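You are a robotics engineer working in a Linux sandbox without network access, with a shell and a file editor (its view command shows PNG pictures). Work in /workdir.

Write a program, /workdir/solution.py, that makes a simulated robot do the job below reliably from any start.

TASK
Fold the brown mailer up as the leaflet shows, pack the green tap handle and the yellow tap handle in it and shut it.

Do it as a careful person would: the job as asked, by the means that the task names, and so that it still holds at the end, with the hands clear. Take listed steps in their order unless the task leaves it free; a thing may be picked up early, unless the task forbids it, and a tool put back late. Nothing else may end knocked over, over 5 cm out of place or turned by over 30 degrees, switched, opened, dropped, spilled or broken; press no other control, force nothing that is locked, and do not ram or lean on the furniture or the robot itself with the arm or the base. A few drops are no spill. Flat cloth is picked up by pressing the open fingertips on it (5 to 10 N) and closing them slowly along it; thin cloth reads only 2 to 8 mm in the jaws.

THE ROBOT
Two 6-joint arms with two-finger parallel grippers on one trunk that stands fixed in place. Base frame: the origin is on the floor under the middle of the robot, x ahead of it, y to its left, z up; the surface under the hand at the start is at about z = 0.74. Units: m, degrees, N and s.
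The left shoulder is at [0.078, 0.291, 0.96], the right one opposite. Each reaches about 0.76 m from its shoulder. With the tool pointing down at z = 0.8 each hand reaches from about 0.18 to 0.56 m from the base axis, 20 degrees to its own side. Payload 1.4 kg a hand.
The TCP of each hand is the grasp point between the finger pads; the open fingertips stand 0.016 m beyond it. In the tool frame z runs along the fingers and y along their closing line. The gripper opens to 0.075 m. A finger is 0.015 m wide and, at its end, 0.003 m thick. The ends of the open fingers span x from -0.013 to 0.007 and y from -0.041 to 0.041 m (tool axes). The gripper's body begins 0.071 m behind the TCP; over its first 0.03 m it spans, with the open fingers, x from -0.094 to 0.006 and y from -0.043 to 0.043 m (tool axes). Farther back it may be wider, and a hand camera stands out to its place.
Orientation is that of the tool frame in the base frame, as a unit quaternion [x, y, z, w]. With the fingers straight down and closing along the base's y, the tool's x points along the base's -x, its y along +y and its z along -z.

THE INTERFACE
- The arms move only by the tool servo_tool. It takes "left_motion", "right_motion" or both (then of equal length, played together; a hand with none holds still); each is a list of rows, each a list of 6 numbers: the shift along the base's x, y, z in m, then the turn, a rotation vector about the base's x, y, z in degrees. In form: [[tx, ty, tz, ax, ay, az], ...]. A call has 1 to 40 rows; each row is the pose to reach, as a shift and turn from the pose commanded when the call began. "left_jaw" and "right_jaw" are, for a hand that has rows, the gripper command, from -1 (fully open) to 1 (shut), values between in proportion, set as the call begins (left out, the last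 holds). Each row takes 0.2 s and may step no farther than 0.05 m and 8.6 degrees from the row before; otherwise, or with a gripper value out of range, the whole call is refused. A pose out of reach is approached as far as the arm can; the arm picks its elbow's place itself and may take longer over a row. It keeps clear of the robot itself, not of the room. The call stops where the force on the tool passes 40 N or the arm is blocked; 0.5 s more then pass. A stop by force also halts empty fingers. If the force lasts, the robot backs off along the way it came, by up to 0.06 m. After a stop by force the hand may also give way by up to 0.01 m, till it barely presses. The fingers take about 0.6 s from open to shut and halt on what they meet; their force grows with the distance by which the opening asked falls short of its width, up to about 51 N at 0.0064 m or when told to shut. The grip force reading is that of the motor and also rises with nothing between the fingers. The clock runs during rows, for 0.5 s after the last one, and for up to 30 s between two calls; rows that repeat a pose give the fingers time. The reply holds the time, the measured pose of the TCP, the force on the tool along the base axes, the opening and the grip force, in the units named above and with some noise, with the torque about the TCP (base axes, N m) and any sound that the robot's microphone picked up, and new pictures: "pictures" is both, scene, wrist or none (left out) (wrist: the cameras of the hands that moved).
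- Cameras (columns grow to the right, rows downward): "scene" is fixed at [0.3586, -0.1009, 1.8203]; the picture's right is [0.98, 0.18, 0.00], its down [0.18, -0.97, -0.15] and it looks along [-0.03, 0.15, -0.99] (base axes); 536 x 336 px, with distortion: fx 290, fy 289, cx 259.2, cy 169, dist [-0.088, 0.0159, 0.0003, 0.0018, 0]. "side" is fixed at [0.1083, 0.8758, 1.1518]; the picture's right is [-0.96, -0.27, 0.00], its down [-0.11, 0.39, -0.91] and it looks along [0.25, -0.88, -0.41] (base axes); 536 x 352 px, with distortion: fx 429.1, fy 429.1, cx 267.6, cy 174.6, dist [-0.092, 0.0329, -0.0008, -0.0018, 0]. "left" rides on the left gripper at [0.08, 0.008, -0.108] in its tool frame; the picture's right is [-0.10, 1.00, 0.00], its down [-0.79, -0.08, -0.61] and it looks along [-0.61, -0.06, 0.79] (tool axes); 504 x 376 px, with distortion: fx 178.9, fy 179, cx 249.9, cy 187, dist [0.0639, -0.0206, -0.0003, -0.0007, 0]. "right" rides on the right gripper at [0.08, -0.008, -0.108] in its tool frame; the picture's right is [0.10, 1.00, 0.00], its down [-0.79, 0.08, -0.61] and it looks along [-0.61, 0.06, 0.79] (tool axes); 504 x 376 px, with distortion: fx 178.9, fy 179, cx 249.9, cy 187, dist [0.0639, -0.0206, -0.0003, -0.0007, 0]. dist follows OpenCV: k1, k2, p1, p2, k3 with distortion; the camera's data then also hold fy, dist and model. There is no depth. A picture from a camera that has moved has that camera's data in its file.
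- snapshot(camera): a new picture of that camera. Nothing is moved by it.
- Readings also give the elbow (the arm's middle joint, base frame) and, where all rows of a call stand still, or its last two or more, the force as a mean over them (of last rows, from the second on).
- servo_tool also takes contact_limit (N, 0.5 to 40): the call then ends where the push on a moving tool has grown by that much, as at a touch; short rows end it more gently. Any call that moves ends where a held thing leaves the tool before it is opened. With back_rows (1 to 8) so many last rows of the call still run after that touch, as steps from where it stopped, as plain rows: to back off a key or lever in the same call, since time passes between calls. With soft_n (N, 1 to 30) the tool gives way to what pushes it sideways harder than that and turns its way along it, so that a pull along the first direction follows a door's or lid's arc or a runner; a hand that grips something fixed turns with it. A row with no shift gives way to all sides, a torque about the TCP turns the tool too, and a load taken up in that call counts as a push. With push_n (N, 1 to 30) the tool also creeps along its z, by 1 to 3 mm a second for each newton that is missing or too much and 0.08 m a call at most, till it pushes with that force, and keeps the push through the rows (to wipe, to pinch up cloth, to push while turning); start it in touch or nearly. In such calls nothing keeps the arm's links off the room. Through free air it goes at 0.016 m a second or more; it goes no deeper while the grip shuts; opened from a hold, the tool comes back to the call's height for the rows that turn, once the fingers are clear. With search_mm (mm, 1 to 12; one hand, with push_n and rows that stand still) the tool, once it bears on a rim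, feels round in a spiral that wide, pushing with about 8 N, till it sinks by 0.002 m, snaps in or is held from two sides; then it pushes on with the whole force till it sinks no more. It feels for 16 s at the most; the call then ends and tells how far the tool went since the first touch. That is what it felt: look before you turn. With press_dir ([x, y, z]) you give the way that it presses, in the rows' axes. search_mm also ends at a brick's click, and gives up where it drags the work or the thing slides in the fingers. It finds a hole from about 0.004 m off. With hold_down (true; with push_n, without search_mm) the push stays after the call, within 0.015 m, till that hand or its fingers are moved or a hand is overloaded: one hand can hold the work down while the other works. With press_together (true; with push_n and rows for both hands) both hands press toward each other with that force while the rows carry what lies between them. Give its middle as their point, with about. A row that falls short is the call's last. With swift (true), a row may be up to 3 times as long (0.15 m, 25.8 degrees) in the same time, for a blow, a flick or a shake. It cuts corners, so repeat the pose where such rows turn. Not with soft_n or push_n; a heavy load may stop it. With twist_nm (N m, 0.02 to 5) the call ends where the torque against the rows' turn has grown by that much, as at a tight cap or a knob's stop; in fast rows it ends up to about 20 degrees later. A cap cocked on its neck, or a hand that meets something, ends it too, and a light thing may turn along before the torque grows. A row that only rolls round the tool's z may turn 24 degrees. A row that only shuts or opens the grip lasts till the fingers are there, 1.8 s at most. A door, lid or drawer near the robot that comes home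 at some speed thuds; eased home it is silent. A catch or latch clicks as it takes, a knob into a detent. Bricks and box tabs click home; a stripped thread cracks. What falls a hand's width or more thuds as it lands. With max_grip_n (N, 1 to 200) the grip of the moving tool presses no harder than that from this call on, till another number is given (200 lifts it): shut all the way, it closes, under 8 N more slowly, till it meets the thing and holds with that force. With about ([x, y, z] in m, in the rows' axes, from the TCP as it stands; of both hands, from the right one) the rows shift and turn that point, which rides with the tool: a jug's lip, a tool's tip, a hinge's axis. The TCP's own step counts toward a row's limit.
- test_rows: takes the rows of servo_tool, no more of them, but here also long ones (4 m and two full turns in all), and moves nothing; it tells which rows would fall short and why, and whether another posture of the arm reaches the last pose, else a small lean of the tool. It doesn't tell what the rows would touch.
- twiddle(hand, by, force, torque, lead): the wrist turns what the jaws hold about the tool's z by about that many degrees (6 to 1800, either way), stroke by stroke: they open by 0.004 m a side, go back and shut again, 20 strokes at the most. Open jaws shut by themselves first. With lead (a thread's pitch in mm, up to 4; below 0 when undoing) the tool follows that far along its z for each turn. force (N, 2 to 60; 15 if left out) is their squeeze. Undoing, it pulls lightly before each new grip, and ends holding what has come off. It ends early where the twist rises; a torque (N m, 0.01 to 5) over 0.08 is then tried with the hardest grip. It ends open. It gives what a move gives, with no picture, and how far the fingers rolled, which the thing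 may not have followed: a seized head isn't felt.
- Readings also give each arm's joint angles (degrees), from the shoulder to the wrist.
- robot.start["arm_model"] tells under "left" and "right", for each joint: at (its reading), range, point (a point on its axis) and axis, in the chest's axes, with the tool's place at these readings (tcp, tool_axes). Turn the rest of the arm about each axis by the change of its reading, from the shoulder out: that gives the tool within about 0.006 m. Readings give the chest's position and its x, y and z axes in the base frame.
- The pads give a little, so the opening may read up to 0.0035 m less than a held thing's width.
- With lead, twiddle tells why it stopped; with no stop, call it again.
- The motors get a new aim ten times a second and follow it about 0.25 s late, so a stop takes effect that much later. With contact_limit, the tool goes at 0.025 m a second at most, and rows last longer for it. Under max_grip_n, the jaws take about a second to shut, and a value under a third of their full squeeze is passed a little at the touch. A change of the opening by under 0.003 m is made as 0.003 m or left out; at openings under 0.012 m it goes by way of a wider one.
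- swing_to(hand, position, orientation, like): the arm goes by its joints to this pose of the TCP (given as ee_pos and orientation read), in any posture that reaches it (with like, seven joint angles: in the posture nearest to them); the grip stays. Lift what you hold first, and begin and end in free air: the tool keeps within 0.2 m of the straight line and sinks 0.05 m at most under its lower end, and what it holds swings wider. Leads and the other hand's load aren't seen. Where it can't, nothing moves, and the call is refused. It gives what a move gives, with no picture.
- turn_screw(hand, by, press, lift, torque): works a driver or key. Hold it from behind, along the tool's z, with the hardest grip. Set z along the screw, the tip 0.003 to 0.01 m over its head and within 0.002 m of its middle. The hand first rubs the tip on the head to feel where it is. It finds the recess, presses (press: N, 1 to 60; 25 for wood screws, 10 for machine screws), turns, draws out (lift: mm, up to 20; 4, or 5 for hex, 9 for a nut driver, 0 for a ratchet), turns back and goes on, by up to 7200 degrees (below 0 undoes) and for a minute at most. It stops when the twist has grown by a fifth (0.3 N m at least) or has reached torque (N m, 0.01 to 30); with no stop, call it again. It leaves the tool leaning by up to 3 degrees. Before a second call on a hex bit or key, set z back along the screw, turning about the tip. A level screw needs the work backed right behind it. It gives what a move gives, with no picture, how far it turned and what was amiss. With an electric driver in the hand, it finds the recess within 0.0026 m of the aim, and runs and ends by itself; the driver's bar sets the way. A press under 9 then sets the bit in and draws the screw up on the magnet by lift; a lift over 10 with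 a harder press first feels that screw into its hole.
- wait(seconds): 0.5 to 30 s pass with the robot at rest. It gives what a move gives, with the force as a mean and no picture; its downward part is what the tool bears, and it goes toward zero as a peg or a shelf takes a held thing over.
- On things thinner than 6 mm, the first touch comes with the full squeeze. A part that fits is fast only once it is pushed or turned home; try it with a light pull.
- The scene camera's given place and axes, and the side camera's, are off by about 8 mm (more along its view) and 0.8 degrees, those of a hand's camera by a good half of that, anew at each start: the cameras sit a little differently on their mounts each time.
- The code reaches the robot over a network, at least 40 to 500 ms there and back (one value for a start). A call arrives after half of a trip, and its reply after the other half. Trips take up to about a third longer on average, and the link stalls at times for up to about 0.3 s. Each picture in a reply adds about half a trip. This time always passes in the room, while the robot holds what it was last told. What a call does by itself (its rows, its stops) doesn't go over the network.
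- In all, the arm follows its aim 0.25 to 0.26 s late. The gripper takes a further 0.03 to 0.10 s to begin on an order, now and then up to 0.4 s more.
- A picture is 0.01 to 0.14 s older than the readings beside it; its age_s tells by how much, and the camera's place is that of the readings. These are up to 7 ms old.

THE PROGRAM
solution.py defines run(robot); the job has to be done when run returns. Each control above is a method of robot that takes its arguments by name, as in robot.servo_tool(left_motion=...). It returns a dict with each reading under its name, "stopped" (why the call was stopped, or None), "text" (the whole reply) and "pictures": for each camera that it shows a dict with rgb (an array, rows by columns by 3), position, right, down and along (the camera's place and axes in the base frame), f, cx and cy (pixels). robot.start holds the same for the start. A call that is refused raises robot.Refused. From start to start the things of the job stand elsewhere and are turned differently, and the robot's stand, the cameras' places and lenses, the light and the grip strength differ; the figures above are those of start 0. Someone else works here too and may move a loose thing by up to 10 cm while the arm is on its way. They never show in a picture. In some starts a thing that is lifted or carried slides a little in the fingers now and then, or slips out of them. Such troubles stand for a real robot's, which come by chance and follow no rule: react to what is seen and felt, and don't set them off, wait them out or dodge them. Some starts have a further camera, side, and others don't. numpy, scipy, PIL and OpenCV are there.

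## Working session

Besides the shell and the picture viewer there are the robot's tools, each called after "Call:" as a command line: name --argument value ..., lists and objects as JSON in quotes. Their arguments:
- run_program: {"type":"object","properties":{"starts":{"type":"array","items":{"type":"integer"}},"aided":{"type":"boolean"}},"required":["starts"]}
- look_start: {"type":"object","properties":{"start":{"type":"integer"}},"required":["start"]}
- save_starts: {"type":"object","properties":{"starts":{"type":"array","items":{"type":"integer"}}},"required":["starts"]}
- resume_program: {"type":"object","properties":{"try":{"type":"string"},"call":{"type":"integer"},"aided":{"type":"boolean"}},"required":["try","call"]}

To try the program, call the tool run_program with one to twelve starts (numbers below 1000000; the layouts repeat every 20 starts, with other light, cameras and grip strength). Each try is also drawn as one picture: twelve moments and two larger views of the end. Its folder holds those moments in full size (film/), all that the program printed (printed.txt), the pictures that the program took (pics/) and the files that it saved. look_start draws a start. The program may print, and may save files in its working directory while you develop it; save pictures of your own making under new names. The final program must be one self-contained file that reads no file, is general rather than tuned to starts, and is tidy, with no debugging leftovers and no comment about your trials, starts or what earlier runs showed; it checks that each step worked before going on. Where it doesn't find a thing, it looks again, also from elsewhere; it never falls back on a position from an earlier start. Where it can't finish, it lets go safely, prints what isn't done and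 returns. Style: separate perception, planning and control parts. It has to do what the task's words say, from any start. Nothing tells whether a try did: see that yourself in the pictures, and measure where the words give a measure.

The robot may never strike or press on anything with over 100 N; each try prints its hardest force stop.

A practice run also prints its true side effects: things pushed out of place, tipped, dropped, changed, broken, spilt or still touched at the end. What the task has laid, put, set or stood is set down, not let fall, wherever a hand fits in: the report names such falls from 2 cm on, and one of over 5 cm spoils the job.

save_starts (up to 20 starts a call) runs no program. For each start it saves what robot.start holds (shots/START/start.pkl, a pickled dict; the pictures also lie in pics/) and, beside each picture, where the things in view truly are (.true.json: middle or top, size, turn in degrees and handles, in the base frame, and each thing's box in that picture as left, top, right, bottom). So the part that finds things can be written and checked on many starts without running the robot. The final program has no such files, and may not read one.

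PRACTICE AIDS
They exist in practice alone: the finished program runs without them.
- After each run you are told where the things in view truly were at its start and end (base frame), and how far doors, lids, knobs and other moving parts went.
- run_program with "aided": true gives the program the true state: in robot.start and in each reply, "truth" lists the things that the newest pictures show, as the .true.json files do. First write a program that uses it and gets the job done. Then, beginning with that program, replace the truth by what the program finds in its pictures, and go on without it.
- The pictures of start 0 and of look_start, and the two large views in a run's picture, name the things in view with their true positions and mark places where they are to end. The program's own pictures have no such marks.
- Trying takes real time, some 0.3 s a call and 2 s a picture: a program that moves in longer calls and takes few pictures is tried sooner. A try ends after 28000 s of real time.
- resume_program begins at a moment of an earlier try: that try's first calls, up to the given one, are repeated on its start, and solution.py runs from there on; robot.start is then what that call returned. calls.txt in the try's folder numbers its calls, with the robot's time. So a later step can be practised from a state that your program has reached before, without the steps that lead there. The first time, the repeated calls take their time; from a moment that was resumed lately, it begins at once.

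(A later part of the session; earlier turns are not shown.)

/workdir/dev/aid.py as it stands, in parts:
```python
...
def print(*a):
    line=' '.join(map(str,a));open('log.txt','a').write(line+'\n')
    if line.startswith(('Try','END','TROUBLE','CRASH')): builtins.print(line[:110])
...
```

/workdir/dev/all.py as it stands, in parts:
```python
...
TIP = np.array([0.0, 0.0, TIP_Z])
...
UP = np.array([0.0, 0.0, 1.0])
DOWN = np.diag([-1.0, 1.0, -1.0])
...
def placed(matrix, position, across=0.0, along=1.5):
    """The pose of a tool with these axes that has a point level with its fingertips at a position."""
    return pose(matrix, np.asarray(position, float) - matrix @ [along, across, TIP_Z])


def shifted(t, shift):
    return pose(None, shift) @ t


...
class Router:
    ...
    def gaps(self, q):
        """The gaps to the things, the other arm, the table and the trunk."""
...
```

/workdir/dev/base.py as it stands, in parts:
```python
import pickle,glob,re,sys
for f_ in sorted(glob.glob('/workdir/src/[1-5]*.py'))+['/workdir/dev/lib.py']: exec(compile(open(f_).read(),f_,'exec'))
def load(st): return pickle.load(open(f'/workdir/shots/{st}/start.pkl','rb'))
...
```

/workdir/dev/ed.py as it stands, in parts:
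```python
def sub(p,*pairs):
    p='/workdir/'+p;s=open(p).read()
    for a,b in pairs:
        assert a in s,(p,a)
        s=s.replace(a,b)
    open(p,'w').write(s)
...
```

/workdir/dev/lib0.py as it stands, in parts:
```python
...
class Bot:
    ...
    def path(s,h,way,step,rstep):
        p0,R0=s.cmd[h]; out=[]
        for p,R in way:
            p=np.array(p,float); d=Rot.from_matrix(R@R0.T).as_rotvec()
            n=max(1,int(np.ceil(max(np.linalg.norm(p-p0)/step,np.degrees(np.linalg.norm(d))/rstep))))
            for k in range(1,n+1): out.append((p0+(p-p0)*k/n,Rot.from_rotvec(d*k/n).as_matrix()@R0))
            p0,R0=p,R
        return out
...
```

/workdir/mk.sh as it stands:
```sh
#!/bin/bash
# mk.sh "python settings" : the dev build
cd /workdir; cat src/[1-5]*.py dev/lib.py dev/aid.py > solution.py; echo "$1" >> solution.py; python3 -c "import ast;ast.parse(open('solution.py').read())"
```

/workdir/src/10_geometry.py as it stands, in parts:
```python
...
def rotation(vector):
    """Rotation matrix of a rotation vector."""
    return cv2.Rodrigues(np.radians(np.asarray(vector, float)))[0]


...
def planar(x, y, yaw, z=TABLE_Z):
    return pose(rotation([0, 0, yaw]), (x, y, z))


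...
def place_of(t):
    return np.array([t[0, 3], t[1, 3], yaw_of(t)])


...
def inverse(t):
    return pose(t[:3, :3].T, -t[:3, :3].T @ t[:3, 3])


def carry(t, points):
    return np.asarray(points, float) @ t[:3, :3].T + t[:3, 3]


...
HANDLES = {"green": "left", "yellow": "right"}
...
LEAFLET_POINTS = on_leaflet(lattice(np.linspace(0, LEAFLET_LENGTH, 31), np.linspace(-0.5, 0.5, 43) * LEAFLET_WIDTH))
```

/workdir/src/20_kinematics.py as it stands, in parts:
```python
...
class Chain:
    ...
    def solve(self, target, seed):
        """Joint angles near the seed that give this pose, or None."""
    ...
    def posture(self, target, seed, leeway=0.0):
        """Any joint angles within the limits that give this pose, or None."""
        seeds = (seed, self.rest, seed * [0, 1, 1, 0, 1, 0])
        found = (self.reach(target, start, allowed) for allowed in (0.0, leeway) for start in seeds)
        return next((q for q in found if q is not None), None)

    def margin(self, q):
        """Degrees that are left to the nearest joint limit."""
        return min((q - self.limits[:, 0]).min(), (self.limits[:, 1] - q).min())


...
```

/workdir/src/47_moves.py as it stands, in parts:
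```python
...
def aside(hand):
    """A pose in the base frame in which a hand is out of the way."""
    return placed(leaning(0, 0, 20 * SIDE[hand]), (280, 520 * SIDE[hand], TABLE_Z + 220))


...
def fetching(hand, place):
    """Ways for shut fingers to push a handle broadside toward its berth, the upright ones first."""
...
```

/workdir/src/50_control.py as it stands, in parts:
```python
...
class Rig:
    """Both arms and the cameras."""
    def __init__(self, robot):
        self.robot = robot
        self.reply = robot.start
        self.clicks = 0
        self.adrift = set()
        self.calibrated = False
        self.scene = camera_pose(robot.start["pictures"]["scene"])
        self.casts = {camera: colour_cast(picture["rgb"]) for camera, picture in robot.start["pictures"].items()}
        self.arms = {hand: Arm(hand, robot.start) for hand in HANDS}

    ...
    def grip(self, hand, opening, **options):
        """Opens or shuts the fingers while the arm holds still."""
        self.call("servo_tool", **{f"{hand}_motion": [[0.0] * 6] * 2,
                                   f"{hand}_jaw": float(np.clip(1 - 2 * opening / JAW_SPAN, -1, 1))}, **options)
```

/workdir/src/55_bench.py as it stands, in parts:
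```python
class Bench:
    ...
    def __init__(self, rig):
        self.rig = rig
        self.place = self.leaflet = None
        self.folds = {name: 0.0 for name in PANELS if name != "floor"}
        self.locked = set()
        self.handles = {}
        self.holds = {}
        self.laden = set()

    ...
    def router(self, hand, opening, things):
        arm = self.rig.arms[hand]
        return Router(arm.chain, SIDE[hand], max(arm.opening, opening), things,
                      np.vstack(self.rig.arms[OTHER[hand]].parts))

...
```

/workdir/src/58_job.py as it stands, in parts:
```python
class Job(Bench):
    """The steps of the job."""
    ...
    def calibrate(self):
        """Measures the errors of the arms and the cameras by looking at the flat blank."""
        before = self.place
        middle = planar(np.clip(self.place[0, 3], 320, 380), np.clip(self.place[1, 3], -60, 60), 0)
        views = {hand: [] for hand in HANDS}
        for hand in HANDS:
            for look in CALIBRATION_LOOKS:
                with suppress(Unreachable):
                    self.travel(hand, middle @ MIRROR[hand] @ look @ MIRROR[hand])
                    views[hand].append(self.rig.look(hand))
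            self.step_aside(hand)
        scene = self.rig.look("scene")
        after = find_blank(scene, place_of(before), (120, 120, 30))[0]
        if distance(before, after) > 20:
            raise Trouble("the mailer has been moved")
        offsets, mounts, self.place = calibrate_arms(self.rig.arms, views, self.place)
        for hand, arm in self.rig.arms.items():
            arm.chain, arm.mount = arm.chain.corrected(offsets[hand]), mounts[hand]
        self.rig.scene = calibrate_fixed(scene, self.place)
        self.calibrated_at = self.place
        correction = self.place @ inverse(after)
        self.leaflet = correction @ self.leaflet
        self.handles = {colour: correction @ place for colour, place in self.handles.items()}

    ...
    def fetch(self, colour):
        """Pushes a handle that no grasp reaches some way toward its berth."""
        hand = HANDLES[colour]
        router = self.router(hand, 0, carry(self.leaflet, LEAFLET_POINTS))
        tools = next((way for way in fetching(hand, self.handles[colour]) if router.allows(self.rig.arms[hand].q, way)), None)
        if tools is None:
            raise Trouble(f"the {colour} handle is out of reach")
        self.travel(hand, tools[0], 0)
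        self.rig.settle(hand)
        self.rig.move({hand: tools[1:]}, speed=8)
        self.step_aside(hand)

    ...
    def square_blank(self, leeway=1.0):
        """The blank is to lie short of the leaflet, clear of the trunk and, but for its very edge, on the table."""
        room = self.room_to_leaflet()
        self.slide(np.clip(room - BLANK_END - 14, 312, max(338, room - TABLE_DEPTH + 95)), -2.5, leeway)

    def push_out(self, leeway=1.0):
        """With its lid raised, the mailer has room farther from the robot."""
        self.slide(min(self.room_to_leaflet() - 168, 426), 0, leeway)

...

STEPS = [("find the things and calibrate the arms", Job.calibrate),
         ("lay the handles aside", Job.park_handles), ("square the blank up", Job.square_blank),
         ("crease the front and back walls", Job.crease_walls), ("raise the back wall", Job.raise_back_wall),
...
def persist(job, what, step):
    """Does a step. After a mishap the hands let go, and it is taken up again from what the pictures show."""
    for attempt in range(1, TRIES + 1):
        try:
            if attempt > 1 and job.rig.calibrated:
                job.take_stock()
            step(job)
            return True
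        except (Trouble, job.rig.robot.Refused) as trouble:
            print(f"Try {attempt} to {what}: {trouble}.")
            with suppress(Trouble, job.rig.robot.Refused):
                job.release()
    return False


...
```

```bash
cd /workdir; cat dev/ed.py; cat > /tmp/e.py <<'EOF'
import sys; sys.path.insert(0,'/workdir/dev')
from ed import *
sub('src/10_geometry.py',('''def carry(t, points):''','''def apart(a, b):
    """About how far the rim of a large thing goes between two places on the table."""
    return np.linalg.norm(place_of(inverse(a) @ b) * (1, 1, 4))


def carry(t, points):'''))
sub('src/58_job.py',('distance(before, after) > 20','apart(before, after) > 20'),
 ('if attempt > 1 and job.rig.calibrated:','if attempt > 1 and job.calibrated_at is not None:'),
 ('calibrate the arms", Job.calibrate)','calibrate the arms", Job.take_bearings)'),
 ('("square the blank up", Job.square_blank)','("square the blank up", Job.lay_blank_out)'),
 ('''    def push_out(self''','''    def lay_blank_out(self):
        """A calibration holds best near where the blank lay for it."""
        self.square_blank()
        if apart(self.calibrated_at, self.place) > 250:
            self.calibrate()
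            self.square_blank()

    def push_out(self'''))
sub('src/55_bench.py',('self.place = self.leaflet = None','self.place = self.leaflet = self.calibrated_at = None'))
sub('src/50_control.py',('        self.calibrated = False\n',''))
EOF
python3 /tmp/e.py; grep -n "calibrated" src/* dev/*.py; cat dev/dry.py; sed -n 140,383p src/47_moves.py
```

```text
def sub(p,*pairs):
    p='/workdir/'+p;s=open(p).read()
    for a,b in pairs:
        assert a in s,(p,a)
        s=s.replace(a,b)
    open(p,'w').write(s)
def cut(p,a,b,new):
    p='/workdir/'+p;s=open(p).read();i=s.index(a);j=s.index(b,i) if b else len(s)
    open(p,'w').write(s[:i]+new+s[j:])
src/55_bench.py:6:        self.place = self.leaflet = self.calibrated_at = None
src/58_job.py:38:        self.calibrated_at = self.place
src/58_job.py:189:        if apart(self.calibrated_at, self.place) > 250:
src/58_job.py:535:            if attempt > 1 and job.calibrated_at is not None:
dev/all.py:1359:        self.calibrated = False
dev/all.py:1663:        self.rig.calibrated = True
dev/all.py:2057:            if attempt > 1 and job.rig.calibrated:
"""usage: dry.py start [leaflet x] : runs the job kinematically and reports tight spots"""
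import sys,json
from base import *
import base
G=base.__dict__
def dry(st,leaf=None,first=1,until=99,force=None):
    S=load(st);T={}
    for f in glob.glob(f'/workdir/shots/{st}/pics/*.true.json'):
        for x in json.load(open(f))['things']: T[x['name']]=x
    class Fake: start=S
    worst={}
    class Dry(Rig):
        def call(s,*a,**k): s.clicks+=1;return s.reply
        def look(s,c): return None
        def play(s,aims,options): s.aims=aims
        def grip(s,h,o,**k): s.arms[h].opening=o;s.clicks+=1
        def move(s,paths,speed=30.,spin=6.,jaws=None,**k):
            for h,o in (jaws or {}).items(): s.arms[h].opening=o
            Q={h:s.arms[h].trace(subdivide(Step(s.arms[h].target,s.arms[h].push),p,speed,spin)) for h,p in paths.items()}
            Rig.move(s,paths,speed,spin,jaws,**{**k,'free':False});g=dict(arms=99,trunk=99,low=99,joint=99,leaf=99,handle=99)
            for h in Q:
                a=s.arms[h];other=cKDTree(np.vstack(s.arms[OTHER[h]].parts));lf=cKDTree(carry(job.leaflet,LEAFLET_POINTS))
                hd=cKDTree(np.vstack([np.zeros((1,3))]+[carry(p,HANDLE_POINTS) for p in job.handles.values() if abs(p[1,3])>150]))
                for q,aim in zip(Q[h],s.aims[h]):
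                    parts=arm_parts(a.chain,q,a.opening);P=np.vstack(parts[:6]+parts[7:])
                    for n,val in dict(arms=other.query(P,distance_upper_bound=30)[0].min(),leaf=lf.query(P,distance_upper_bound=40)[0].min(),handle=hd.query(P,distance_upper_bound=30)[0].min(),
                        trunk=min(trunk_distance(P).min(),trunk_distance(np.vstack(arm_parts(a.chain,aim,a.opening)[:6]+arm_parts(a.chain,aim,a.opening)[7:])).min()),joint=a.chain.margin(aim),low=np.vstack(parts[2:6]+parts[7:])[:,2].min()-TABLE_Z).items(): g[n]=min(g[n],val)
                a.q=a.goal.copy();a.aim=s.aims[h][-1]
            fr='/'.join(f.name for f in traceback.extract_stack() if hasattr(Job,f.name) and f.name not in('go','follow','travel','__init__'))+':'+str([f.lineno for f in traceback.extract_stack() if hasattr(Job,f.name) and f.name!='__init__'][0])
            for n,lim in dict(arms=10,trunk=5,low=10,joint=7,leaf=20,handle=15).items():
                if g[n]<lim and not(n=='handle' and 'pa' in fr): worst.setdefault(fr,{});worst[fr][n]=round(min(g[n],worst[fr].get(n,99)))
    class J(Job):
        def look(s,c): return None
        def measure(s,*a): pass
        def locate(s,c): pass
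        def regauge(s,c,g): return g
        def pinch(s,h,w,*a): s.rig.arms[h].opening=35 if 'handle' in w else 2
    job=J(Dry(Fake));job.place=true_place(T);job.leaflet=planar(leaf or LEAF[st],LEAFY[st],0)
    job.handles={c:planar(*np.array(T[c+' tap handle']['centre'][:2])*1000,T[c+' tap handle']['yaw']) for c in HANDLES}
    for h,a in job.rig.arms.items(): a.q=a.chain.posture(aside(h),a.q);a.give_in()
    if force:
        st=(st,*force);job.handles={c:berths(h)[0][1] for c,h in HANDLES.items()};job.place=planar(*force);J.slide=lambda s,*x,**k:None
        if first>5: job.folds.update({'back':72,'lid':-35,'right wing':22,'front':28})
        if first>9: job.folds.update(BOX)
    for k,(what,step) in list(enumerate(STEPS))[first:until]:
        t0=time.time()
        try: step(job)
        except Trouble as e: print(st,k,'TROUBLE',e,[f'{f.name}:{f.lineno}' for f in traceback.extract_tb(e.__traceback__)][1:]);break
        finally:
            for fr,w in worst.items(): print(st,k,fr,w)
            worst.clear()
LEAF=[593,605,595,708,616,607,611,599,621,733,781,619,613,611,713,596,609,607,606,605]
LEAFY=[122,-20,-31,19,-9,-46,-197,76,61,-115,-54,-147,-85,-38,86,20,-165,43,139,-167]
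if __name__=='__main__':
    a=sys.argv[1:]
    for st in eval(a[0]+','): dry(st,*map(eval,a[1:]))
        arc = [self.nail(62 * cos(a) - 65, z + 62 * sin(a), (0, -push * cos(way), -push * sin(way)), roll)
               for a, push, way, roll in between(keys, 4)]
        return [self.nail(-4, z, (0, -3, -4)), self.nail(-3, z, (0, -force, -6))], arc

    def held(self, outer, top):
        """The fingers pinch the inner wall."""
        t = panel_poses({"left outer": outer, "left top": top})["left inner"]
        return placed(leaning(min(90 - outer - top, 50), -12), carry(t, (self.scoop_x, INNER_Y + 34, CARD / 2)))

    def raising(self):
        return ([self.held(*key) for key in between([(8, 37), (50, 30), (92, 8)], 6)]
                + [self.held(*key) for key in between([(86, 10), (50, 25)], 6)])

    def behind(self, outer, force=0.0, clear=0.0, height=52):
        """Shut fingers push on the outer wall."""
        return pushing("left outer", {"left outer": outer}, (self.scoop_x, OUTER_Y + height), (56, -12, 0), force, clear)

    def rolling(self):
        """Openings and steps with which the inboard finger rolls the inner wall over, while the other one keeps
        the outer wall up. It first presses close to the top, which would else stay unfolded."""
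        for rolled, reach, lean, opening, force, way in (
                (28, 9, 56, 20, 2, 35), (42, 11, 52, 24, 12, 58), (68, 11, 46, 29, 14, 70), (100, 11, 38, 34, 13, 86),
                (96, 13, 38, 36, 3, 90), (88, 28, 30, 48, 2, 88), (90, 42, 18, 54, 2.5, 90), (103, 42, 10, 51, 3, 103),
                (116, 42, 5, 48, 3, 116), (128, 42, 2, 43, 3, 128), (140, 42, 0, 38, 3, 140)):
            top = min(0.77 * rolled if rolled < 45 else 0.9 * rolled, 90)
            t = panel_poses({"left outer": 90, "left top": top, "left inner": rolled - top})["left inner"]
            yield opening, Step(placed(leaning(lean, 0.15 * lean - 20), carry(t, (self.scoop_x, INNER_Y + reach, -1.2)),
                                       -opening / 2 - 1.15), (0, -force * cos(way), -force * sin(way)))
        for opening, z in ((28, 24), (19, 22)):
            yield opening, Step(self.astride(opening, z))

    def astride(self, opening, z):
        return placed(leaning(0, -20), (self.scoop_x, 105 - opening / 2, z))


WING, SIDE_FLAP = Wing(), SideFlap()


def swinging(grasp, crease, angles, force=0.0):
    """Steps with which a hand that holds the wing swings all beyond the front or the back crease up."""
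    return [Step(turn_about(np.array([crease, 0, CARD / 2]), (0, -a, 0)) @ grasp,
                 np.array([-sin(a), 0, cos(a)]) * force * min(a / 15, 1)) for a in angles]


def wall_steps(wall, keys, spacing=5):
    """Steps that push on a wall. A key: angle, way up the wall, y, lean (three numbers), force, clearance."""
    x, way = (BACK_X, 1) if wall == "back" else (FRONT_X, -1)
    return [pushing(wall, {wall: k[0]}, (x + way * k[1], k[2]), k[3:6], *k[6:]) for k in between(keys, spacing)]


def back_wall_moves(angle):
    """Under the raised lid, up with it, down along its back to the wall, over with that, and back."""
    under = (angle, 178, 72, 66, -18, 16, 0, 10)
    return (wall_steps("back", [(angle, 178, 175, 62, -18, 16, 0, 10), under]),
            wall_steps("back", [under, (40, 178, 72, 66, -12, 12, 0.3, 8), (70, 178, 72, 62, 0, 12, 1.4, 4),
                                (110, 178, 74, 42, 22, 32, 1.4, 0)]),
            wall_steps("back", [(110, r, 89 - r / 12, 40, 26, 33, 250 / r, 0) for r in (150, 120, 95, 75, 57)]),
            wall_steps("back", [(110, 57, 84, 40, 26, 33, 4.5, 0), (120, 57, 84, 37, 26, 35, 7, 0),
                                (156, 56, 84, 30, 30, 35, 10, 0)], 4),
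            wall_steps("back", [(146, 54, 84, 34, 30, 35, 5, 0), (125, 52, 84, 56, 24, 30, 2, 0),
                                (100, 52, 84, 72, 12, 20, 0, 0)], 4))


def front_wall_moves(angle):
    """To behind the front wall, up and over with it, and back."""
    keys = [(angle, 52, 62, 22, -34, 80, 0, 12), (60, 50, 62, 18, -38, 82, 3.5, 3), (90, 50, 62, 22, -34, 82, 5, 0),
            (156, 50, 76, 35, -20, 88, 5.5, 0)]
    return (wall_steps("front", [(angle, 70, 62, 22, -34, 80, 0, 14)])[0],
            wall_steps("front", keys[:1] + [key for key in keys[1:] if key[0] > angle + 10]),
            wall_steps("front", [(156, 50, 76, 35, -20, 88, 2, 0), (110, 50, 72, 28, -28, 85, 1, 0),
                                 (68, 50, 66, 22, -34, 82, 0, 0)]))


# Keys for folding an ear in: its angle, the lean (three numbers), the force.
EAR_KEYS = {"back": [(-10, 54, 14, 24, 0.3), (30, 56, 8, 22, 1.3), (60, 54, -10, 22, 1.4), (90, 49, -20, 35, 1.4),
                     (125, 42, -24, 68, 1.5), (170, 26, -28, 95, 1.7)],
            "front": [(0, 28, -32, 92, 0.3), (30, 42, -28, 112, 1.3), (60, 49, -20, 120, 1.4), (90, 48, 0, 105, 1.4),
                      (125, 45, 6, 80, 1.5), (170, 28, 12, 82, 1.7)]}


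def ear_moves(wall, angle):
    """To behind the ear of a wall that stands at this angle, round with it, and back.
    The fingertips push low down, so that the wall does not rise and jam the ear on the side's flap."""
    def on_ear(ear, *lean, force=0.0, clear=0.0):
        spot = (BACK_X + 14 if wall == "back" else FRONT_X - 14, EAR_Y + 36)
        return pushing(f"left {wall} ear", {wall: angle + 4 * cos(ear), f"left {wall} ear": ear}, spot, lean, force, clear)

    keys = EAR_KEYS[wall]
    return (on_ear(*keys[0][:4], clear=16), [on_ear(*key[:4], force=key[4]) for key in between(keys, 8)],
            [on_ear(*key[:4]) for key in between(keys[:2:-1] + [(65, *keys[3][1:])], 8)])


def on_ears(front, back, force=0.0, clear=0.0):
    """The opening and the step with which the heels of the fingers lie on the top edges of the two ears on the
    hand's own side, when the walls stand at these angles."""
    a, b = (np.array([way * (BACK_X + 51 * cos(angle) - 36 * sin(angle)), EAR_Y, 51 * sin(angle) + 36 * cos(angle)])
            for way, angle in ((-1, front), (1, back)))
    x, _, z = b - a
    tool = placed(rotation([0, -np.degrees(np.arctan2(z, x)), 0]) @ leaning(44, 0, -90),
                  (a + b) / 2 + (2, 0, CARD / 2 + clear), along=-17)
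    return np.hypot(x, z) - 2, Step(drawn_back(tool, -14), -force * UP)


# Ways to hold the box by a wall: the pose, and the most that the wall reads in the jaws.
WALL_GRIPS = {"near wall": (placed(leaning(16, 0, 90), (FRONT_X, 36, 46)), 4.5),
              "side wall": (SIDE_FLAP.astride(10, 28), 11.0)}


def lid_panels(lid, tuck=0.0):
    return panel_poses({**BOX, "lid": lid, "tuck": tuck})


def on_tuck(lid, tuck, lag=0.0, x=246, clear=-CARD / 2, opening=0.0):
    """The hand at the tuck flap's side edge: it pinches it or, when open, has the rear finger behind it."""
    t = lid_panels(lid, tuck)["tuck"]
    matrix = rotation([0, -lag, 0]) @ t[:3, :3] @ axes((-cos(62), -sin(62), 0), (-sin(62), cos(62), 0))
    return placed(matrix, carry(t, (x, 62, -clear)), opening / 2 * np.sign(matrix[0, 1]))


def tuck_moves(lid):
    """To behind the tuck flap, up with the lid, and round with the flap and back."""
    hooks = [(lid, 8 - lid, 14)] + [key for key in ((-30, 36, 0), (-10, 12, 0), (0, 4, 0)) if key[0] > lid]
    return ([on_tuck(angle, 0, lag, 240, clear, 50) for angle, lag, clear in hooks], on_tuck(-5, 0, 4),
            [on_tuck(*key) for key in ((-12, 20), (-20, 45), (-28, 70), (-34, 95), (-38, 112), (-25, 88), (-10, 70),
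                                       (12, 50), (0, 50), (-10, 52))])


WING_OPENING = 54.0
WING_AXES = axes((-cos(54), -sin(54), 0), (sin(54), -cos(54), 0))


def behind_wing(lid, wing, force=0.0, clear=0.0):
    """The front finger of the open hand pushes on a wing of the upright lid."""
    t, normal = lid_panels(lid)["lid"], np.array([0, -sin(wing), cos(wing)])
    point = np.array([154, WING_Y + 35 * cos(wing), CARD / 2 + 35 * sin(wing)])
    return Step(t @ placed(WING_AXES, point - normal * (4 + clear) - UP * (WING_OPENING / 2 + 1.2)),
                t[:3, :3] @ normal * force)


def wing_pushes(lid):
    """Stretches of steps that take a wing round. The lid gives way to the push, first forward and then back."""
    return [[behind_wing(np.interp(angle, [0, 25, 60, 90, 145], [lid, 8, 6, 0, -7]), angle, min(1 + angle / 40, 3.5))
             for angle in (end - 20, end - 10, end)] for end in (30, 60, 90, 120, 145)]


def round_wing(depth):
    """The fingers stand on both sides of the lid and the folded wing."""
    return lid_panels(0)["lid"] @ placed(WING_AXES, (154, WING_Y - 32, depth))


def backstop(force=0.0, clear=0.0):
    return pushing("back", BOX, (BACK_X + 42, 20), (46, 20, 25), force, clear)


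CREASE_STIFFNESS = 3.2
TUCK_REST = 52.0
# Keys for leading the tuck flap in: the lid's angle, the flap's, and the fingertips' ways from the crease between them.
CLASP_KEYS = [(46, 76, 46, 24), (46, 92, 42, 27), (46, 104, 38, 29), (46, 112, 35, 31), (47, 119, 33, 31)]
# Keys for pressing the lid down: its angle, the hand's lean, the force and the opening.
PRESS_KEYS = [(66, -30, 3.5, 44), (69, -22, 4, 49), (73, -15, 4.5, 55), (80, -12, 5, 60), (91, -8, 9, 60)]


def lid_spot(panel, way, lid, tuck=0.0):
    return carry(lid_panels(lid, tuck)[panel], (TUCK_X + way, -16, 0))


def over_lid(lean):
    return rotation([0, lean, 0]) @ leaning(18, 0, 90)


def on_flap(lid, tuck, force=0.0, clear=0.0):
    """The front fingertip of the open hand pushes on the tuck flap, which brings the lid down."""
    matrix = over_lid(-14)
    inward = lid_panels(lid, tuck)["tuck"][:3, 2]
    return Step(placed(matrix, lid_spot("tuck", 41, lid, tuck) - clear * inward, -31 * np.sign(matrix[0, 1])),
                force * inward)


def on_lid(lid, lean, force, opening):
    """The rear fingertip of the open hand presses the lid down."""
    matrix = over_lid(lean)
    return Step(placed(matrix, lid_spot("lid", -30, lid), opening / 2 * np.sign(matrix[0, 1])), -force * UP)


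def clasping(lid, tuck, on_flap, on_top):
    """The opening and the step with which the rear fingertip holds the lid and the front one bends the tuck flap."""
    panels, length = lid_panels(lid, tuck), TUCK_X - LID_X
    front, rear = lid_spot("tuck", on_flap, lid, tuck), lid_spot("lid", -on_top, lid)
    bending = CREASE_STIFFNESS * (tuck - TUCK_REST) / on_flap
    holding = (CREASE_STIFFNESS * (0.42 * lid + 7) - bending * (on_flap + length * cos(tuck))) / (length - on_top)
    x, _, z = rear - front
    return np.hypot(x, z), Step(placed(over_lid(-np.degrees(np.arctan2(z, x))), (front + rear) / 2),
                                bending * panels["tuck"][:3, 2] + max(holding, 0) * panels["lid"][:3, 2])


HOVER = 78 * UP
CARRY_HEIGHT = 14.0


def handle_grasps():
    """Poses of the tool in a handle's frame, the upright ones first. The fingers' heels stay off the handle."""
    return [placed(rotation([0, 0, flip]) @ rotation([0, pitch, 0]) @ DOWN, (12, 0, 5))
            for pitch in (0, -12, 12, -24) for flip in (0, 180)]


def fetching(hand, place):
    """Ways for shut fingers to push a handle broadside toward its berth, the upright ones first."""
    across = place[:3, 1] * np.sign(place[:3, 1] @ (berths(hand)[0][1] - place)[:3, 3])
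    start = carry(place, (8, 0, 5)) - 42 * across
    bearing = np.degrees(np.arctan2(start[1] - 290 * SIDE[hand], start[0] - 80))
    return [[placed(rotation([0, 0, bearing]) @ leaning(0, -lean, spin), start + shift)
             for shift in (50 * UP, 0 * UP, 110 * across, 100 * across + 50 * UP)]
            for lean in range(0, 60, 6) for spin in (90 * SIDE[hand], -90 * SIDE[hand])]


def berths(hand):
    """Ways to end with a handle beside the room that the folding needs."""
    return [[planar(400, 415 * SIDE[hand], yaw, TABLE_Z + z) for z in (CARRY_HEIGHT, 0)] for yaw in (0, 180)]


def packings(hand, box):
    """Ways to end with a handle in the box: from beside it, up, over the side wall and down along a long wall."""
    x, tilt = (22, 9) if hand == "left" else (-16, -7)
    ways = []
    for yaw in (90, -90):
        inside = pose(rotation([0, -tilt, 0]), (x, 0, CARD + 2)) @ planar(0, 0, yaw, 0)
        ways.append([box @ place for place in (planar(-10, 225 * SIDE[hand], yaw, CARRY_HEIGHT),
                                               planar(-10, 225 * SIDE[hand], yaw, 82),
                                               shifted(inside, inside[:3, :3] @ HOVER), inside)])
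    return ways


def carrying(place, goal):
    """Ways for a handle from its place to a goal: lifted a little and turned one way round or the other."""
    start, change = place_of(place), place_of(goal[0]) - place_of(place)
    for turn in (wrap(change[2]), wrap(change[2]) - 360 * np.sign(wrap(change[2]))):
        yield [planar(*(start + share * np.r_[change[:2], turn]), TABLE_Z + CARRY_HEIGHT)
               for share in np.linspace(0, 1, 12, endpoint=False)] + goal


def turning(way):
    return np.abs(wrap(np.diff([yaw_of(stop) for stop in way]))).sum()
```

```bash
cd /workdir; cat dev/base.py | head -40; cd dev; time python3 dry.py 0,3,10,14; time python3 dry.py 10 None 3 6 "(389,0,-2.5)"
```

```text
import pickle,glob,re,sys
for f_ in sorted(glob.glob('/workdir/src/[1-5]*.py'))+['/workdir/dev/lib.py']: exec(compile(open(f_).read(),f_,'exec'))
def load(st): return pickle.load(open(f'/workdir/shots/{st}/start.pkl','rb'))
class Aided(Job): pass
class Traced(Rig): pass
def logged(run,n):
    d=pickle.load(open(glob.glob(f'/workdir/runs/{run:03d}_*')[0]+'/log%03d.pkl'%n,'rb'));d['job']=j=unplain(d['job'])
    if 'brown mailer' in d['T']: d['place']=getattr(j,'C',np.eye(4))@true_place(d['T'])
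    d['folds']={**j.folds,**true_folds(d['T'])}
    return d
def logd(run,n):
    d=pickle.load(open(f'/workdir/runs/{run}/log%03d.pkl'%n,'rb'));d['job']=j=unplain(d['job'])
    if not hasattr(j.rig,'casts'): j.rig.casts=casts_of(int(run.split('start')[1]))
    if 'brown mailer' in d['T']: d['place']=getattr(j,'C',np.eye(4))@true_place(d['T'])
    d['folds']={**j.folds,**true_folds(d['T'])}
    return d
@lru_cache
def casts_of(st): return {c:colour_cast(p['rgb']) for c,p in load(st)['pictures'].items()}
class Fake:
    def __init__(s,pics): s.pics=pics
    def snapshot(s,camera):
        p=dict(s.pics[camera]);p['rgb']=cv2.imdecode(p['rgb'],1);return {'pictures':{camera:p}}
def views_of(d):
    j=d['job'];j.rig.robot=Fake(d['pics']);return [j.rig.look(c) for c in ('scene',*HANDS)]
def tile(ims,cols):
    h=max(i.shape[0] for i in ims);w=max(i.shape[1] for i in ims);rows=(len(ims)+cols-1)//cols
    W=np.zeros((h*rows,w*cols,3),np.uint8)
    for k,i in enumerate(ims): W[h*(k//cols):h*(k//cols)+i.shape[0],w*(k%cols):w*(k%cols)+i.shape[1]]=i
    return W
(10, 389, 0, -2.5) 4 raise_back_wall:265 {'joint': 5}
(10, 389, 0, -2.5) 4 raise_back_wall/withdraw:271 {'joint': 5}
(10, 389, 0, -2.5) 5 fold_back_ears/fold_ears/approach:310 {'joint': 1}
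(10, 389, 0, -2.5) 5 fold_back_ears/fold_ears:310 {'joint': 5}Traceback (most recent call last):
  File "/workdir/dev/dry.py", line 56, in <module>
    for st in eval(a[0]+','): dry(st,*map(eval,a[1:]))
                              ~~~^^^^^^^^^^^^^^^^^^^^^
  File "/workdir/dev/dry.py", line 47, in dry
    try: step(job)
         ~~~~^^^^^
  File "/workdir/src/58_job.py", line 189, in lay_blank_out
    if apart(self.calibrated_at, self.place) > 250:
       ~~~~~^^^^^^^^^^^^^^^^^^^^^^^^^^^^^^^^
  File "/workdir/src/10_geometry.py", line 94, in apart
    return np.linalg.norm(place_of(inverse(a) @ b) * (1, 1, 4))
                                   ~~~~~~~^^^
  File "/workdir/src/10_geometry.py", line 89, in inverse
    return pose(t[:3, :3].T, -t[:3, :3].T @ t[:3, 3])
                ~^^^^^^^^
TypeError: 'NoneType' object is not subscriptable

real	0m2.703s
user	0m2.773s
sys	0m0.087s

real	0m7.327s
user	0m7.383s
sys	0m0.070s
```

```bash
cd /workdir; sed -i 's/        def locate(s,c): pass/        def locate(s,c): pass\n        def calibrate(s): s.calibrated_at=s.place/; s/job.place=true_place(T);job.leaflet/job.place=job.calibrated_at=true_place(T);job.leaflet/' dev/dry.py; cd dev; time python3 dry.py 0,3,10,14; cd ..; ./mk.sh "UNTIL=7;TRIES=2;TRACE=('slide','fetch');PEEK=('scene',)"
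```

```text
0 3 crease_walls:240 {'joint': 7}
0 3 crease_walls/hold:246 {'trunk': 2}
0 6 raise_front_wall:283 {'trunk': 3}
3 6 raise_front_wall:283 {'trunk': 4}
10 1 TROUBLE the green handle is out of reach ['park_handles:132', 'move_handle:106', 'pick:79', 'fetch:66']
14 6 raise_front_wall:283 {'trunk': 4}
real	1m37.433s
user	1m35.474s
sys	0m0.122s
```

```bash
cd /workdir; cat src/20_kinematics.py; ls shots/10/pics
```

```text
# ======================================================================================
# Kinematics
# ======================================================================================

JOINTS = [0, 1, 3, 4, 5, 6]
TIP_Z = 16.0
TIP = np.array([0.0, 0.0, TIP_Z])
LEEWAY = 8.0
JAW_SPAN = 75.0
LEAST_ELBOW = 20.0  # the arm is straight at 14 degrees


class Chain:
    """An arm's kinematics, from the model that the robot gives of itself."""

    def __init__(self, model, chest):
        self.rest = np.array(model["at"])[JOINTS]
        self.limits = np.array(model["range"], float)[JOINTS]
        self.limits[2, 0] = LEAST_ELBOW
        self.points = carry(chest, np.array(model["point"])[JOINTS] * 1000)
        self.axes = unit(np.array(model["axis"])[JOINTS]) @ chest[:3, :3].T
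        x, _, z = model["tool_axes"]
        self.tool = chest @ pose(axes(z, x), np.array(model["tcp"]) * 1000)

    def corrected(self, offsets):
        """The chain of an arm whose joints truly stand so far beyond their readings."""
        chain = copy(self)
        chain.rest = self.rest - offsets
        return chain

    def joints(self, q):
        """The tool's pose, and a point on each joint's axis and that axis."""
        r, t = np.eye(3), np.zeros(3)
        points, directions = np.empty((6, 3)), np.empty((6, 3))
        for i in range(6):
            points[i], directions[i] = r @ self.points[i] + t, r @ self.axes[i]
            r = r @ rotation(self.axes[i] * (q[i] - self.rest[i]))
            t = points[i] - r @ self.points[i]
        return pose(r, t) @ self.tool, points, directions

    def forward(self, q):
        return self.joints(q)[0]

    def jacobian(self, q, point=(0, 0, 0)):
        """Shift (mm) of a point of the tool and turn (radians) for a radian of each joint."""
        tool, points, directions = self.joints(q)
        return tool, np.vstack([np.cross(directions, carry(tool, point) - points).T, directions.T])

    def weight(self, q):
        """Roughly the torque (N mm) that the arm's weight puts on each joint."""
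        tool, points, directions = self.joints(q)
        middles = np.array([(points[1] + points[2]) / 2, (points[2] + points[3]) / 2, points[4],
                            carry(tool, (-30, 0, -100))])
        borne = np.arange(6)[:, None] <= [1, 2, 3, 5]
        return (np.cross(directions[:, None], middles - points[:, None])[..., 2] * borne) @ [-13.7, -9.8, -4.9, -7.8]

    def solve(self, target, seed):
        """Joint angles near the seed that give this pose, or None."""
        q = np.array(seed, float)
        weight = np.array([1, 1, 1, 200, 200, 200.0])
        for _ in range(40):
            tool, jacobian = self.jacobian(q)
            error = weight * np.r_[target[:3, 3] - tool[:3, 3],
                                   np.radians(rotation_vector(target[:3, :3] @ tool[:3, :3].T))]
            if np.abs(error).max() < 0.01:
                return q
            a = jacobian * weight[:, None]
            step = np.degrees(np.linalg.solve(a.T @ a + np.eye(6), a.T @ error))
            q += step * min(1.0, 20.0 / np.abs(step).max())
        return None

    def reach(self, target, seed, leeway=0.0):
        """Joint angles near the seed and within the limits that give this pose, or None.
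        At a limit the fingertips keep their place, and the tool may be turned by the leeway."""
        def errors(q):
            tool = self.forward(q)
            return np.r_[5 * (carry(tool, TIP) - carry(target, TIP)), rotation_vector(target @ inverse(tool))]

        q = self.solve(target, seed)
        if q is not None and self.margin(q) > 2:
            return q
        if leeway:
            low, high = (self.limits + [2, -2]).T
            fit = least_squares(errors, np.clip(seed, low + 0.1, high - 0.1), bounds=(low, high), max_nfev=30)
            return fit.x if np.linalg.norm(fit.fun) < leeway else None

    def posture(self, target, seed, leeway=0.0):
        """Any joint angles within the limits that give this pose, or None."""
        seeds = (seed, self.rest, seed * [0, 1, 1, 0, 1, 0])
        found = (self.reach(target, start, allowed) for allowed in (0.0, leeway) for start in seeds)
        return next((q for q in found if q is not None), None)

    def margin(self, q):
        """Degrees that are left to the nearest joint limit."""
        return min((q - self.limits[:, 0]).min(), (self.limits[:, 1] - q).min())


def box_points(low, high, spacing=10.0):
    """Points on the faces of a box."""
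    ticks = [np.linspace(a, b, max(2, int(round((b - a) / spacing)) + 1)) for a, b in zip(low, high)]
    grid = np.stack(np.meshgrid(*ticks), axis=-1).reshape(-1, 3)
    return grid[((grid == low) | (grid == high)).any(axis=1)]


def finger_points(opening):
    """Points on the finger on the tool's +y side, in the tool's frame."""
    profile = np.array([(16, -4, 2.3), (0, -19, 4.9), (-10, -29, 6.8), (-30, -50, 14), (-40, -68, 18.5),
                        (-50, -94, 23), (-58, -94, 24)])
    points = []
    for z in np.r_[np.arange(16, -10, -3.0), np.arange(-10, -59, -6.0)]:
        heel, thick = (np.interp(-z, -profile[:, 0], profile[:, k]) for k in (1, 2))
        for x in np.linspace(heel, 7, int((7 - heel) / (3 if z > -10 else 7)) + 2):
            points += [(x, opening / 2 + t, z) for t in (0, thick)]
    return np.array(points)


@lru_cache
def hand_parts(opening):
    """Points on each of the gripper's parts, in the tool's frame: fingers, body, motors, camera."""
    angles, heights = lattice(np.arange(0, 360, 20), np.arange(-190, -85, 10)).T
    finger = finger_points(opening)
    return [finger, finger * [1, -1, 1], box_points((-94, -43, -88), (6, 43, -58)),
            np.c_[-44 + 30 * cos(angles), 30 * sin(angles), heights],
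            box_points((-10, -12, -122), (70, 12, -106)), box_points((68, -20, -122), (94, 20, -95))]


def hand_cloud(opening):
    return np.vstack(hand_parts(round(opening)))


def link_balls(chain, q):
    """Middles and radii of balls that cover the arm's links and wrist motors."""
    _, points, directions = chain.joints(q)
    middles = [*np.linspace(points[1], points[2], 8), *np.linspace(points[2], points[3], 10),
               points[3] + 15 * directions[3], points[3] - 15 * directions[3],
               *(points[4] + reach * directions[4] for reach in (-40, -15, 10, 32))]
    return np.array(middles), np.array([45.0] * 8 + [40.0] * 12 + [38.0] * 4)


BALL = unit(box_points((-1, -1, -1), (1, 1, 1), 0.4))


def arm_parts(chain, q, opening):
    """Points on each of an arm's parts, in the base frame."""
    middles, radii = link_balls(chain, q)
    balls = middles[:, None] + radii[:, None, None] * BALL
    return ([carry(chain.forward(q), part) for part in hand_parts(round(opening))]
            + [link.reshape(-1, 3) for link in np.split(balls, [8, 20])])


def trunk_distance(points):
    """Distance from the space that the robot keeps free before its trunk."""
    beyond = np.stack([points[:, 0] - 165.0, points[:, 2] - 915.0, np.abs(points[:, 1]) - 450.0], axis=1)
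    return np.linalg.norm(np.maximum(beyond, 0), axis=1) + np.minimum(beyond.max(axis=1), 0)


HAND_CORNERS = hand_cloud(JAW_SPAN)[ConvexHull(hand_cloud(JAW_SPAN)).vertices]


def trunk_gap(chain, q):
    middles, radii = link_balls(chain, q)
    return min(trunk_distance(carry(chain.forward(q), HAND_CORNERS)).min(), (trunk_distance(middles) - radii)[8:].min())


000_left.json
000_left.png
000_left.true.json
000_right.json
000_right.png
000_right.true.json
000_scene.json
000_scene.png
000_scene.true.json
000_side.json
000_side.png
000_side.true.json
```

View /workdir/shots/10/pics/000_scene.png

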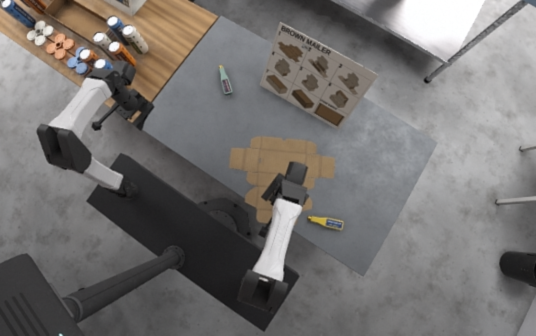

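```bash
cd /workdir/dev; cat > /tmp/f1.py <<'EOF'
import sys,json
sys.path.insert(0,'/workdir/dev')
from base import *
st=10;S=load(st);T={}
for f in glob.glob(f'/workdir/shots/{st}/pics/*.true.json'):
    for x in json.load(open(f))['things']: T[x['name']]=x
class F: start=S
job=Job(Rig(F));job.leaflet=planar(781,-54,0)
pl=planar(*np.array(T['green tap handle']['centre'][:2])*1000,T['green tap handle']['yaw']);print(place_of(pl))
a=job.rig.arms['left'];a.q=a.chain.posture(aside('left'),a.q)
print(a.chain.limits)
r=job.router('left',0,carry(job.leaflet,LEAFLET_POINTS))
for way in fetching('left',pl):
    q=a.chain.posture(way[0],a.q);out=[]
    for t in way:
        q=None if q is None else a.chain.solve(t,q)
        out.append(None if q is None else (round(a.chain.margin(q)),r.gaps(q).round().tolist()))
    print(carry(way[1],TIP).round(),way[1][:3,2].round(2),out, None if q is None else q.round())
print('grasps')
for pitch in (0,-12,-24,-36,-48,12,24,36,48):
  for flip in (0,180):
    g=placed(rotation([0, 0, flip]) @ rotation([0, pitch, 0]) @ DOWN, (12, 0, 5))
    for h in (0,78):
        q=a.chain.posture(shifted(pl@g,h*UP),a.q);print(pitch,flip,h,None if q is None else (q.round(),round(a.chain.margin(q))))
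EOF
python3 /tmp/f1.py
```

```text
[ 699.  298. -130.]
[[-148.  173.]
 [ -88.  118.]
 [  20.  175.]
 [ -88.   88.]
 [   2.  178.]
 [-118.  118.]]
[726. 263. 745.] [ 0.  0. -1.] [None, None, None, None] None
[726. 266. 745.] [ 0.  0. -1.] [None, None, None, None] None
[726. 263. 745.] [ 0.1  -0.   -0.99] [None, None, None, None] None
[726. 266. 745.] [ 0.1  -0.   -0.99] [None, None, None, None] None
[726. 263. 745.] [ 0.21 -0.01 -0.98] [None, None, None, None] None
[726. 266. 745.] [ 0.21 -0.01 -0.98] [None, None, None, None] None
[726. 263. 745.] [ 0.31 -0.01 -0.95] [None, None, None, None] None
[726. 266. 745.] [ 0.31 -0.01 -0.95] [None, None, None, None] None
[726. 263. 745.] [ 0.41 -0.02 -0.91] [None, None, None, None] None
[726. 266. 745.] [ 0.41 -0.02 -0.91] [None, None, None, None] None
[726. 263. 745.] [ 0.5  -0.02 -0.87] [None, None, None, None] None
[726. 266. 745.] [ 0.5  -0.02 -0.87] [None, None, None, None] None
[726. 263. 745.] [ 0.59 -0.02 -0.81] [(22, [inf, inf, 33.0, 168.0]), (23, [inf, inf, -17.0, 160.0]), (27, [inf, inf, -17.0, 196.0]), (27, [inf, inf, 33.0, 206.0])] [  1.  49.  85.   9.  90. -91.]
[726. 266. 745.] [ 0.59 -0.02 -0.81] [(23, [inf, inf, 33.0, 171.0]), (25, [inf, inf, -17.0, 163.0]), (38, [inf, inf, -17.0, 192.0]), (37, [inf, inf, 33.0, 201.0])] [-9. 51. 81. 12. 83. 81.]
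[726. 263. 745.] [ 0.67 -0.03 -0.74] [(32, [inf, inf, 30.0, 177.0]), (32, [inf, inf, -20.0, 168.0]), (27, [inf, inf, -20.0, 192.0]), (27, [inf, inf, 30.0, 204.0])] [  1.  48.  93.  -3.  89. -91.]
[726. 266. 745.] [ 0.67 -0.03 -0.74] [(31, [inf, inf, 30.0, 180.0]), (31, [inf, inf, -20.0, 170.0]), (38, [inf, inf, -20.0, 190.0]), (37, [inf, inf, 30.0, 202.0])] [-10.  50.  89.  -0.  82.  81.]
[726. 263. 745.] [ 0.74 -0.03 -0.67] [(32, [inf, inf, 27.0, 182.0]), (32, [inf, inf, -23.0, 171.0]), (27, [inf, inf, -23.0, 185.0]), (27, [inf, inf, 27.0, 198.0])] [  1.  47. 100. -15.  89. -91.]
[726. 266. 745.] [ 0.74 -0.03 -0.67] [(31, [inf, inf, 27.0, 184.0]), (31, [inf, inf, -23.0, 173.0]), (37, [inf, inf, -23.0, 184.0]), (36, [inf, inf, 27.0, 197.0])] [-10.  49.  96. -12.  81.  82.]
[726. 263. 745.] [ 0.81 -0.03 -0.59] [(32, [inf, inf, 25.0, 184.0]), (32, [inf, inf, -25.0, 171.0]), (27, [inf, inf, -25.0, 176.0]), (28, [inf, inf, 25.0, 189.0])] [  1.  48. 105. -27.  89. -90.]
[726. 266. 745.] [ 0.81 -0.03 -0.59] [(30, [inf, inf, 25.0, 186.0]), (30, [inf, inf, -25.0, 174.0]), (36, [inf, inf, -25.0, 175.0]), (35, [inf, inf, 25.0, 189.0])] [-10.  49. 102. -24.  80.  83.]
grasps
0 0 0 None
0 0 78 None
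0 180 0 None
0 180 78 None
-12 0 0 None
-12 0 78 None
-12 180 0 None
-12 180 78 None
-24 0 0 None
-24 0 78 None
-24 180 0 None
-24 180 78 None
-36 0 0 None
-36 0 78 None
-36 180 0 None
-36 180 78 None
-48 0 0 None
-48 0 78 None
-48 180 0 (array([  9.,  85.,  23.,  43., 130.,  48.]), 3)
-48 180 78 None
12 0 0 None
12 0 78 None
12 180 0 None
12 180 78 None
24 0 0 None
24 0 78 None
24 180 0 None
24 180 78 None
36 0 0 None
36 0 78 None
36 180 0 None
36 180 78 None
48 0 0 None
48 0 78 None
48 180 0 None
48 180 78 None
```

```bash
cd /workdir; cat > /tmp/e.py <<'EOF'
import sys; sys.path.insert(0,'/workdir/dev')
from ed import *
sub('src/58_job.py',('''        hand = HANDLES[colour]
        router = self.router(hand, 0, carry(self.leaflet, LEAFLET_POINTS))
''','''        hand = HANDLES[colour]
        self.rig.grip(hand, 0)
        router = self.router(hand, 0, carry(self.leaflet, LEAFLET_POINTS))
'''))
sub('src/47_moves.py',('carry(place, (8, 0, 5)) - 42 * across','carry(place, (8, 0, 7)) - 42 * across'))
EOF
python3 /tmp/e.py; ./mk.sh "UNTIL=7;TRIES=2;TRACE=('slide','fetch');PEEK=('scene',)"
```

```text
(no output)
```

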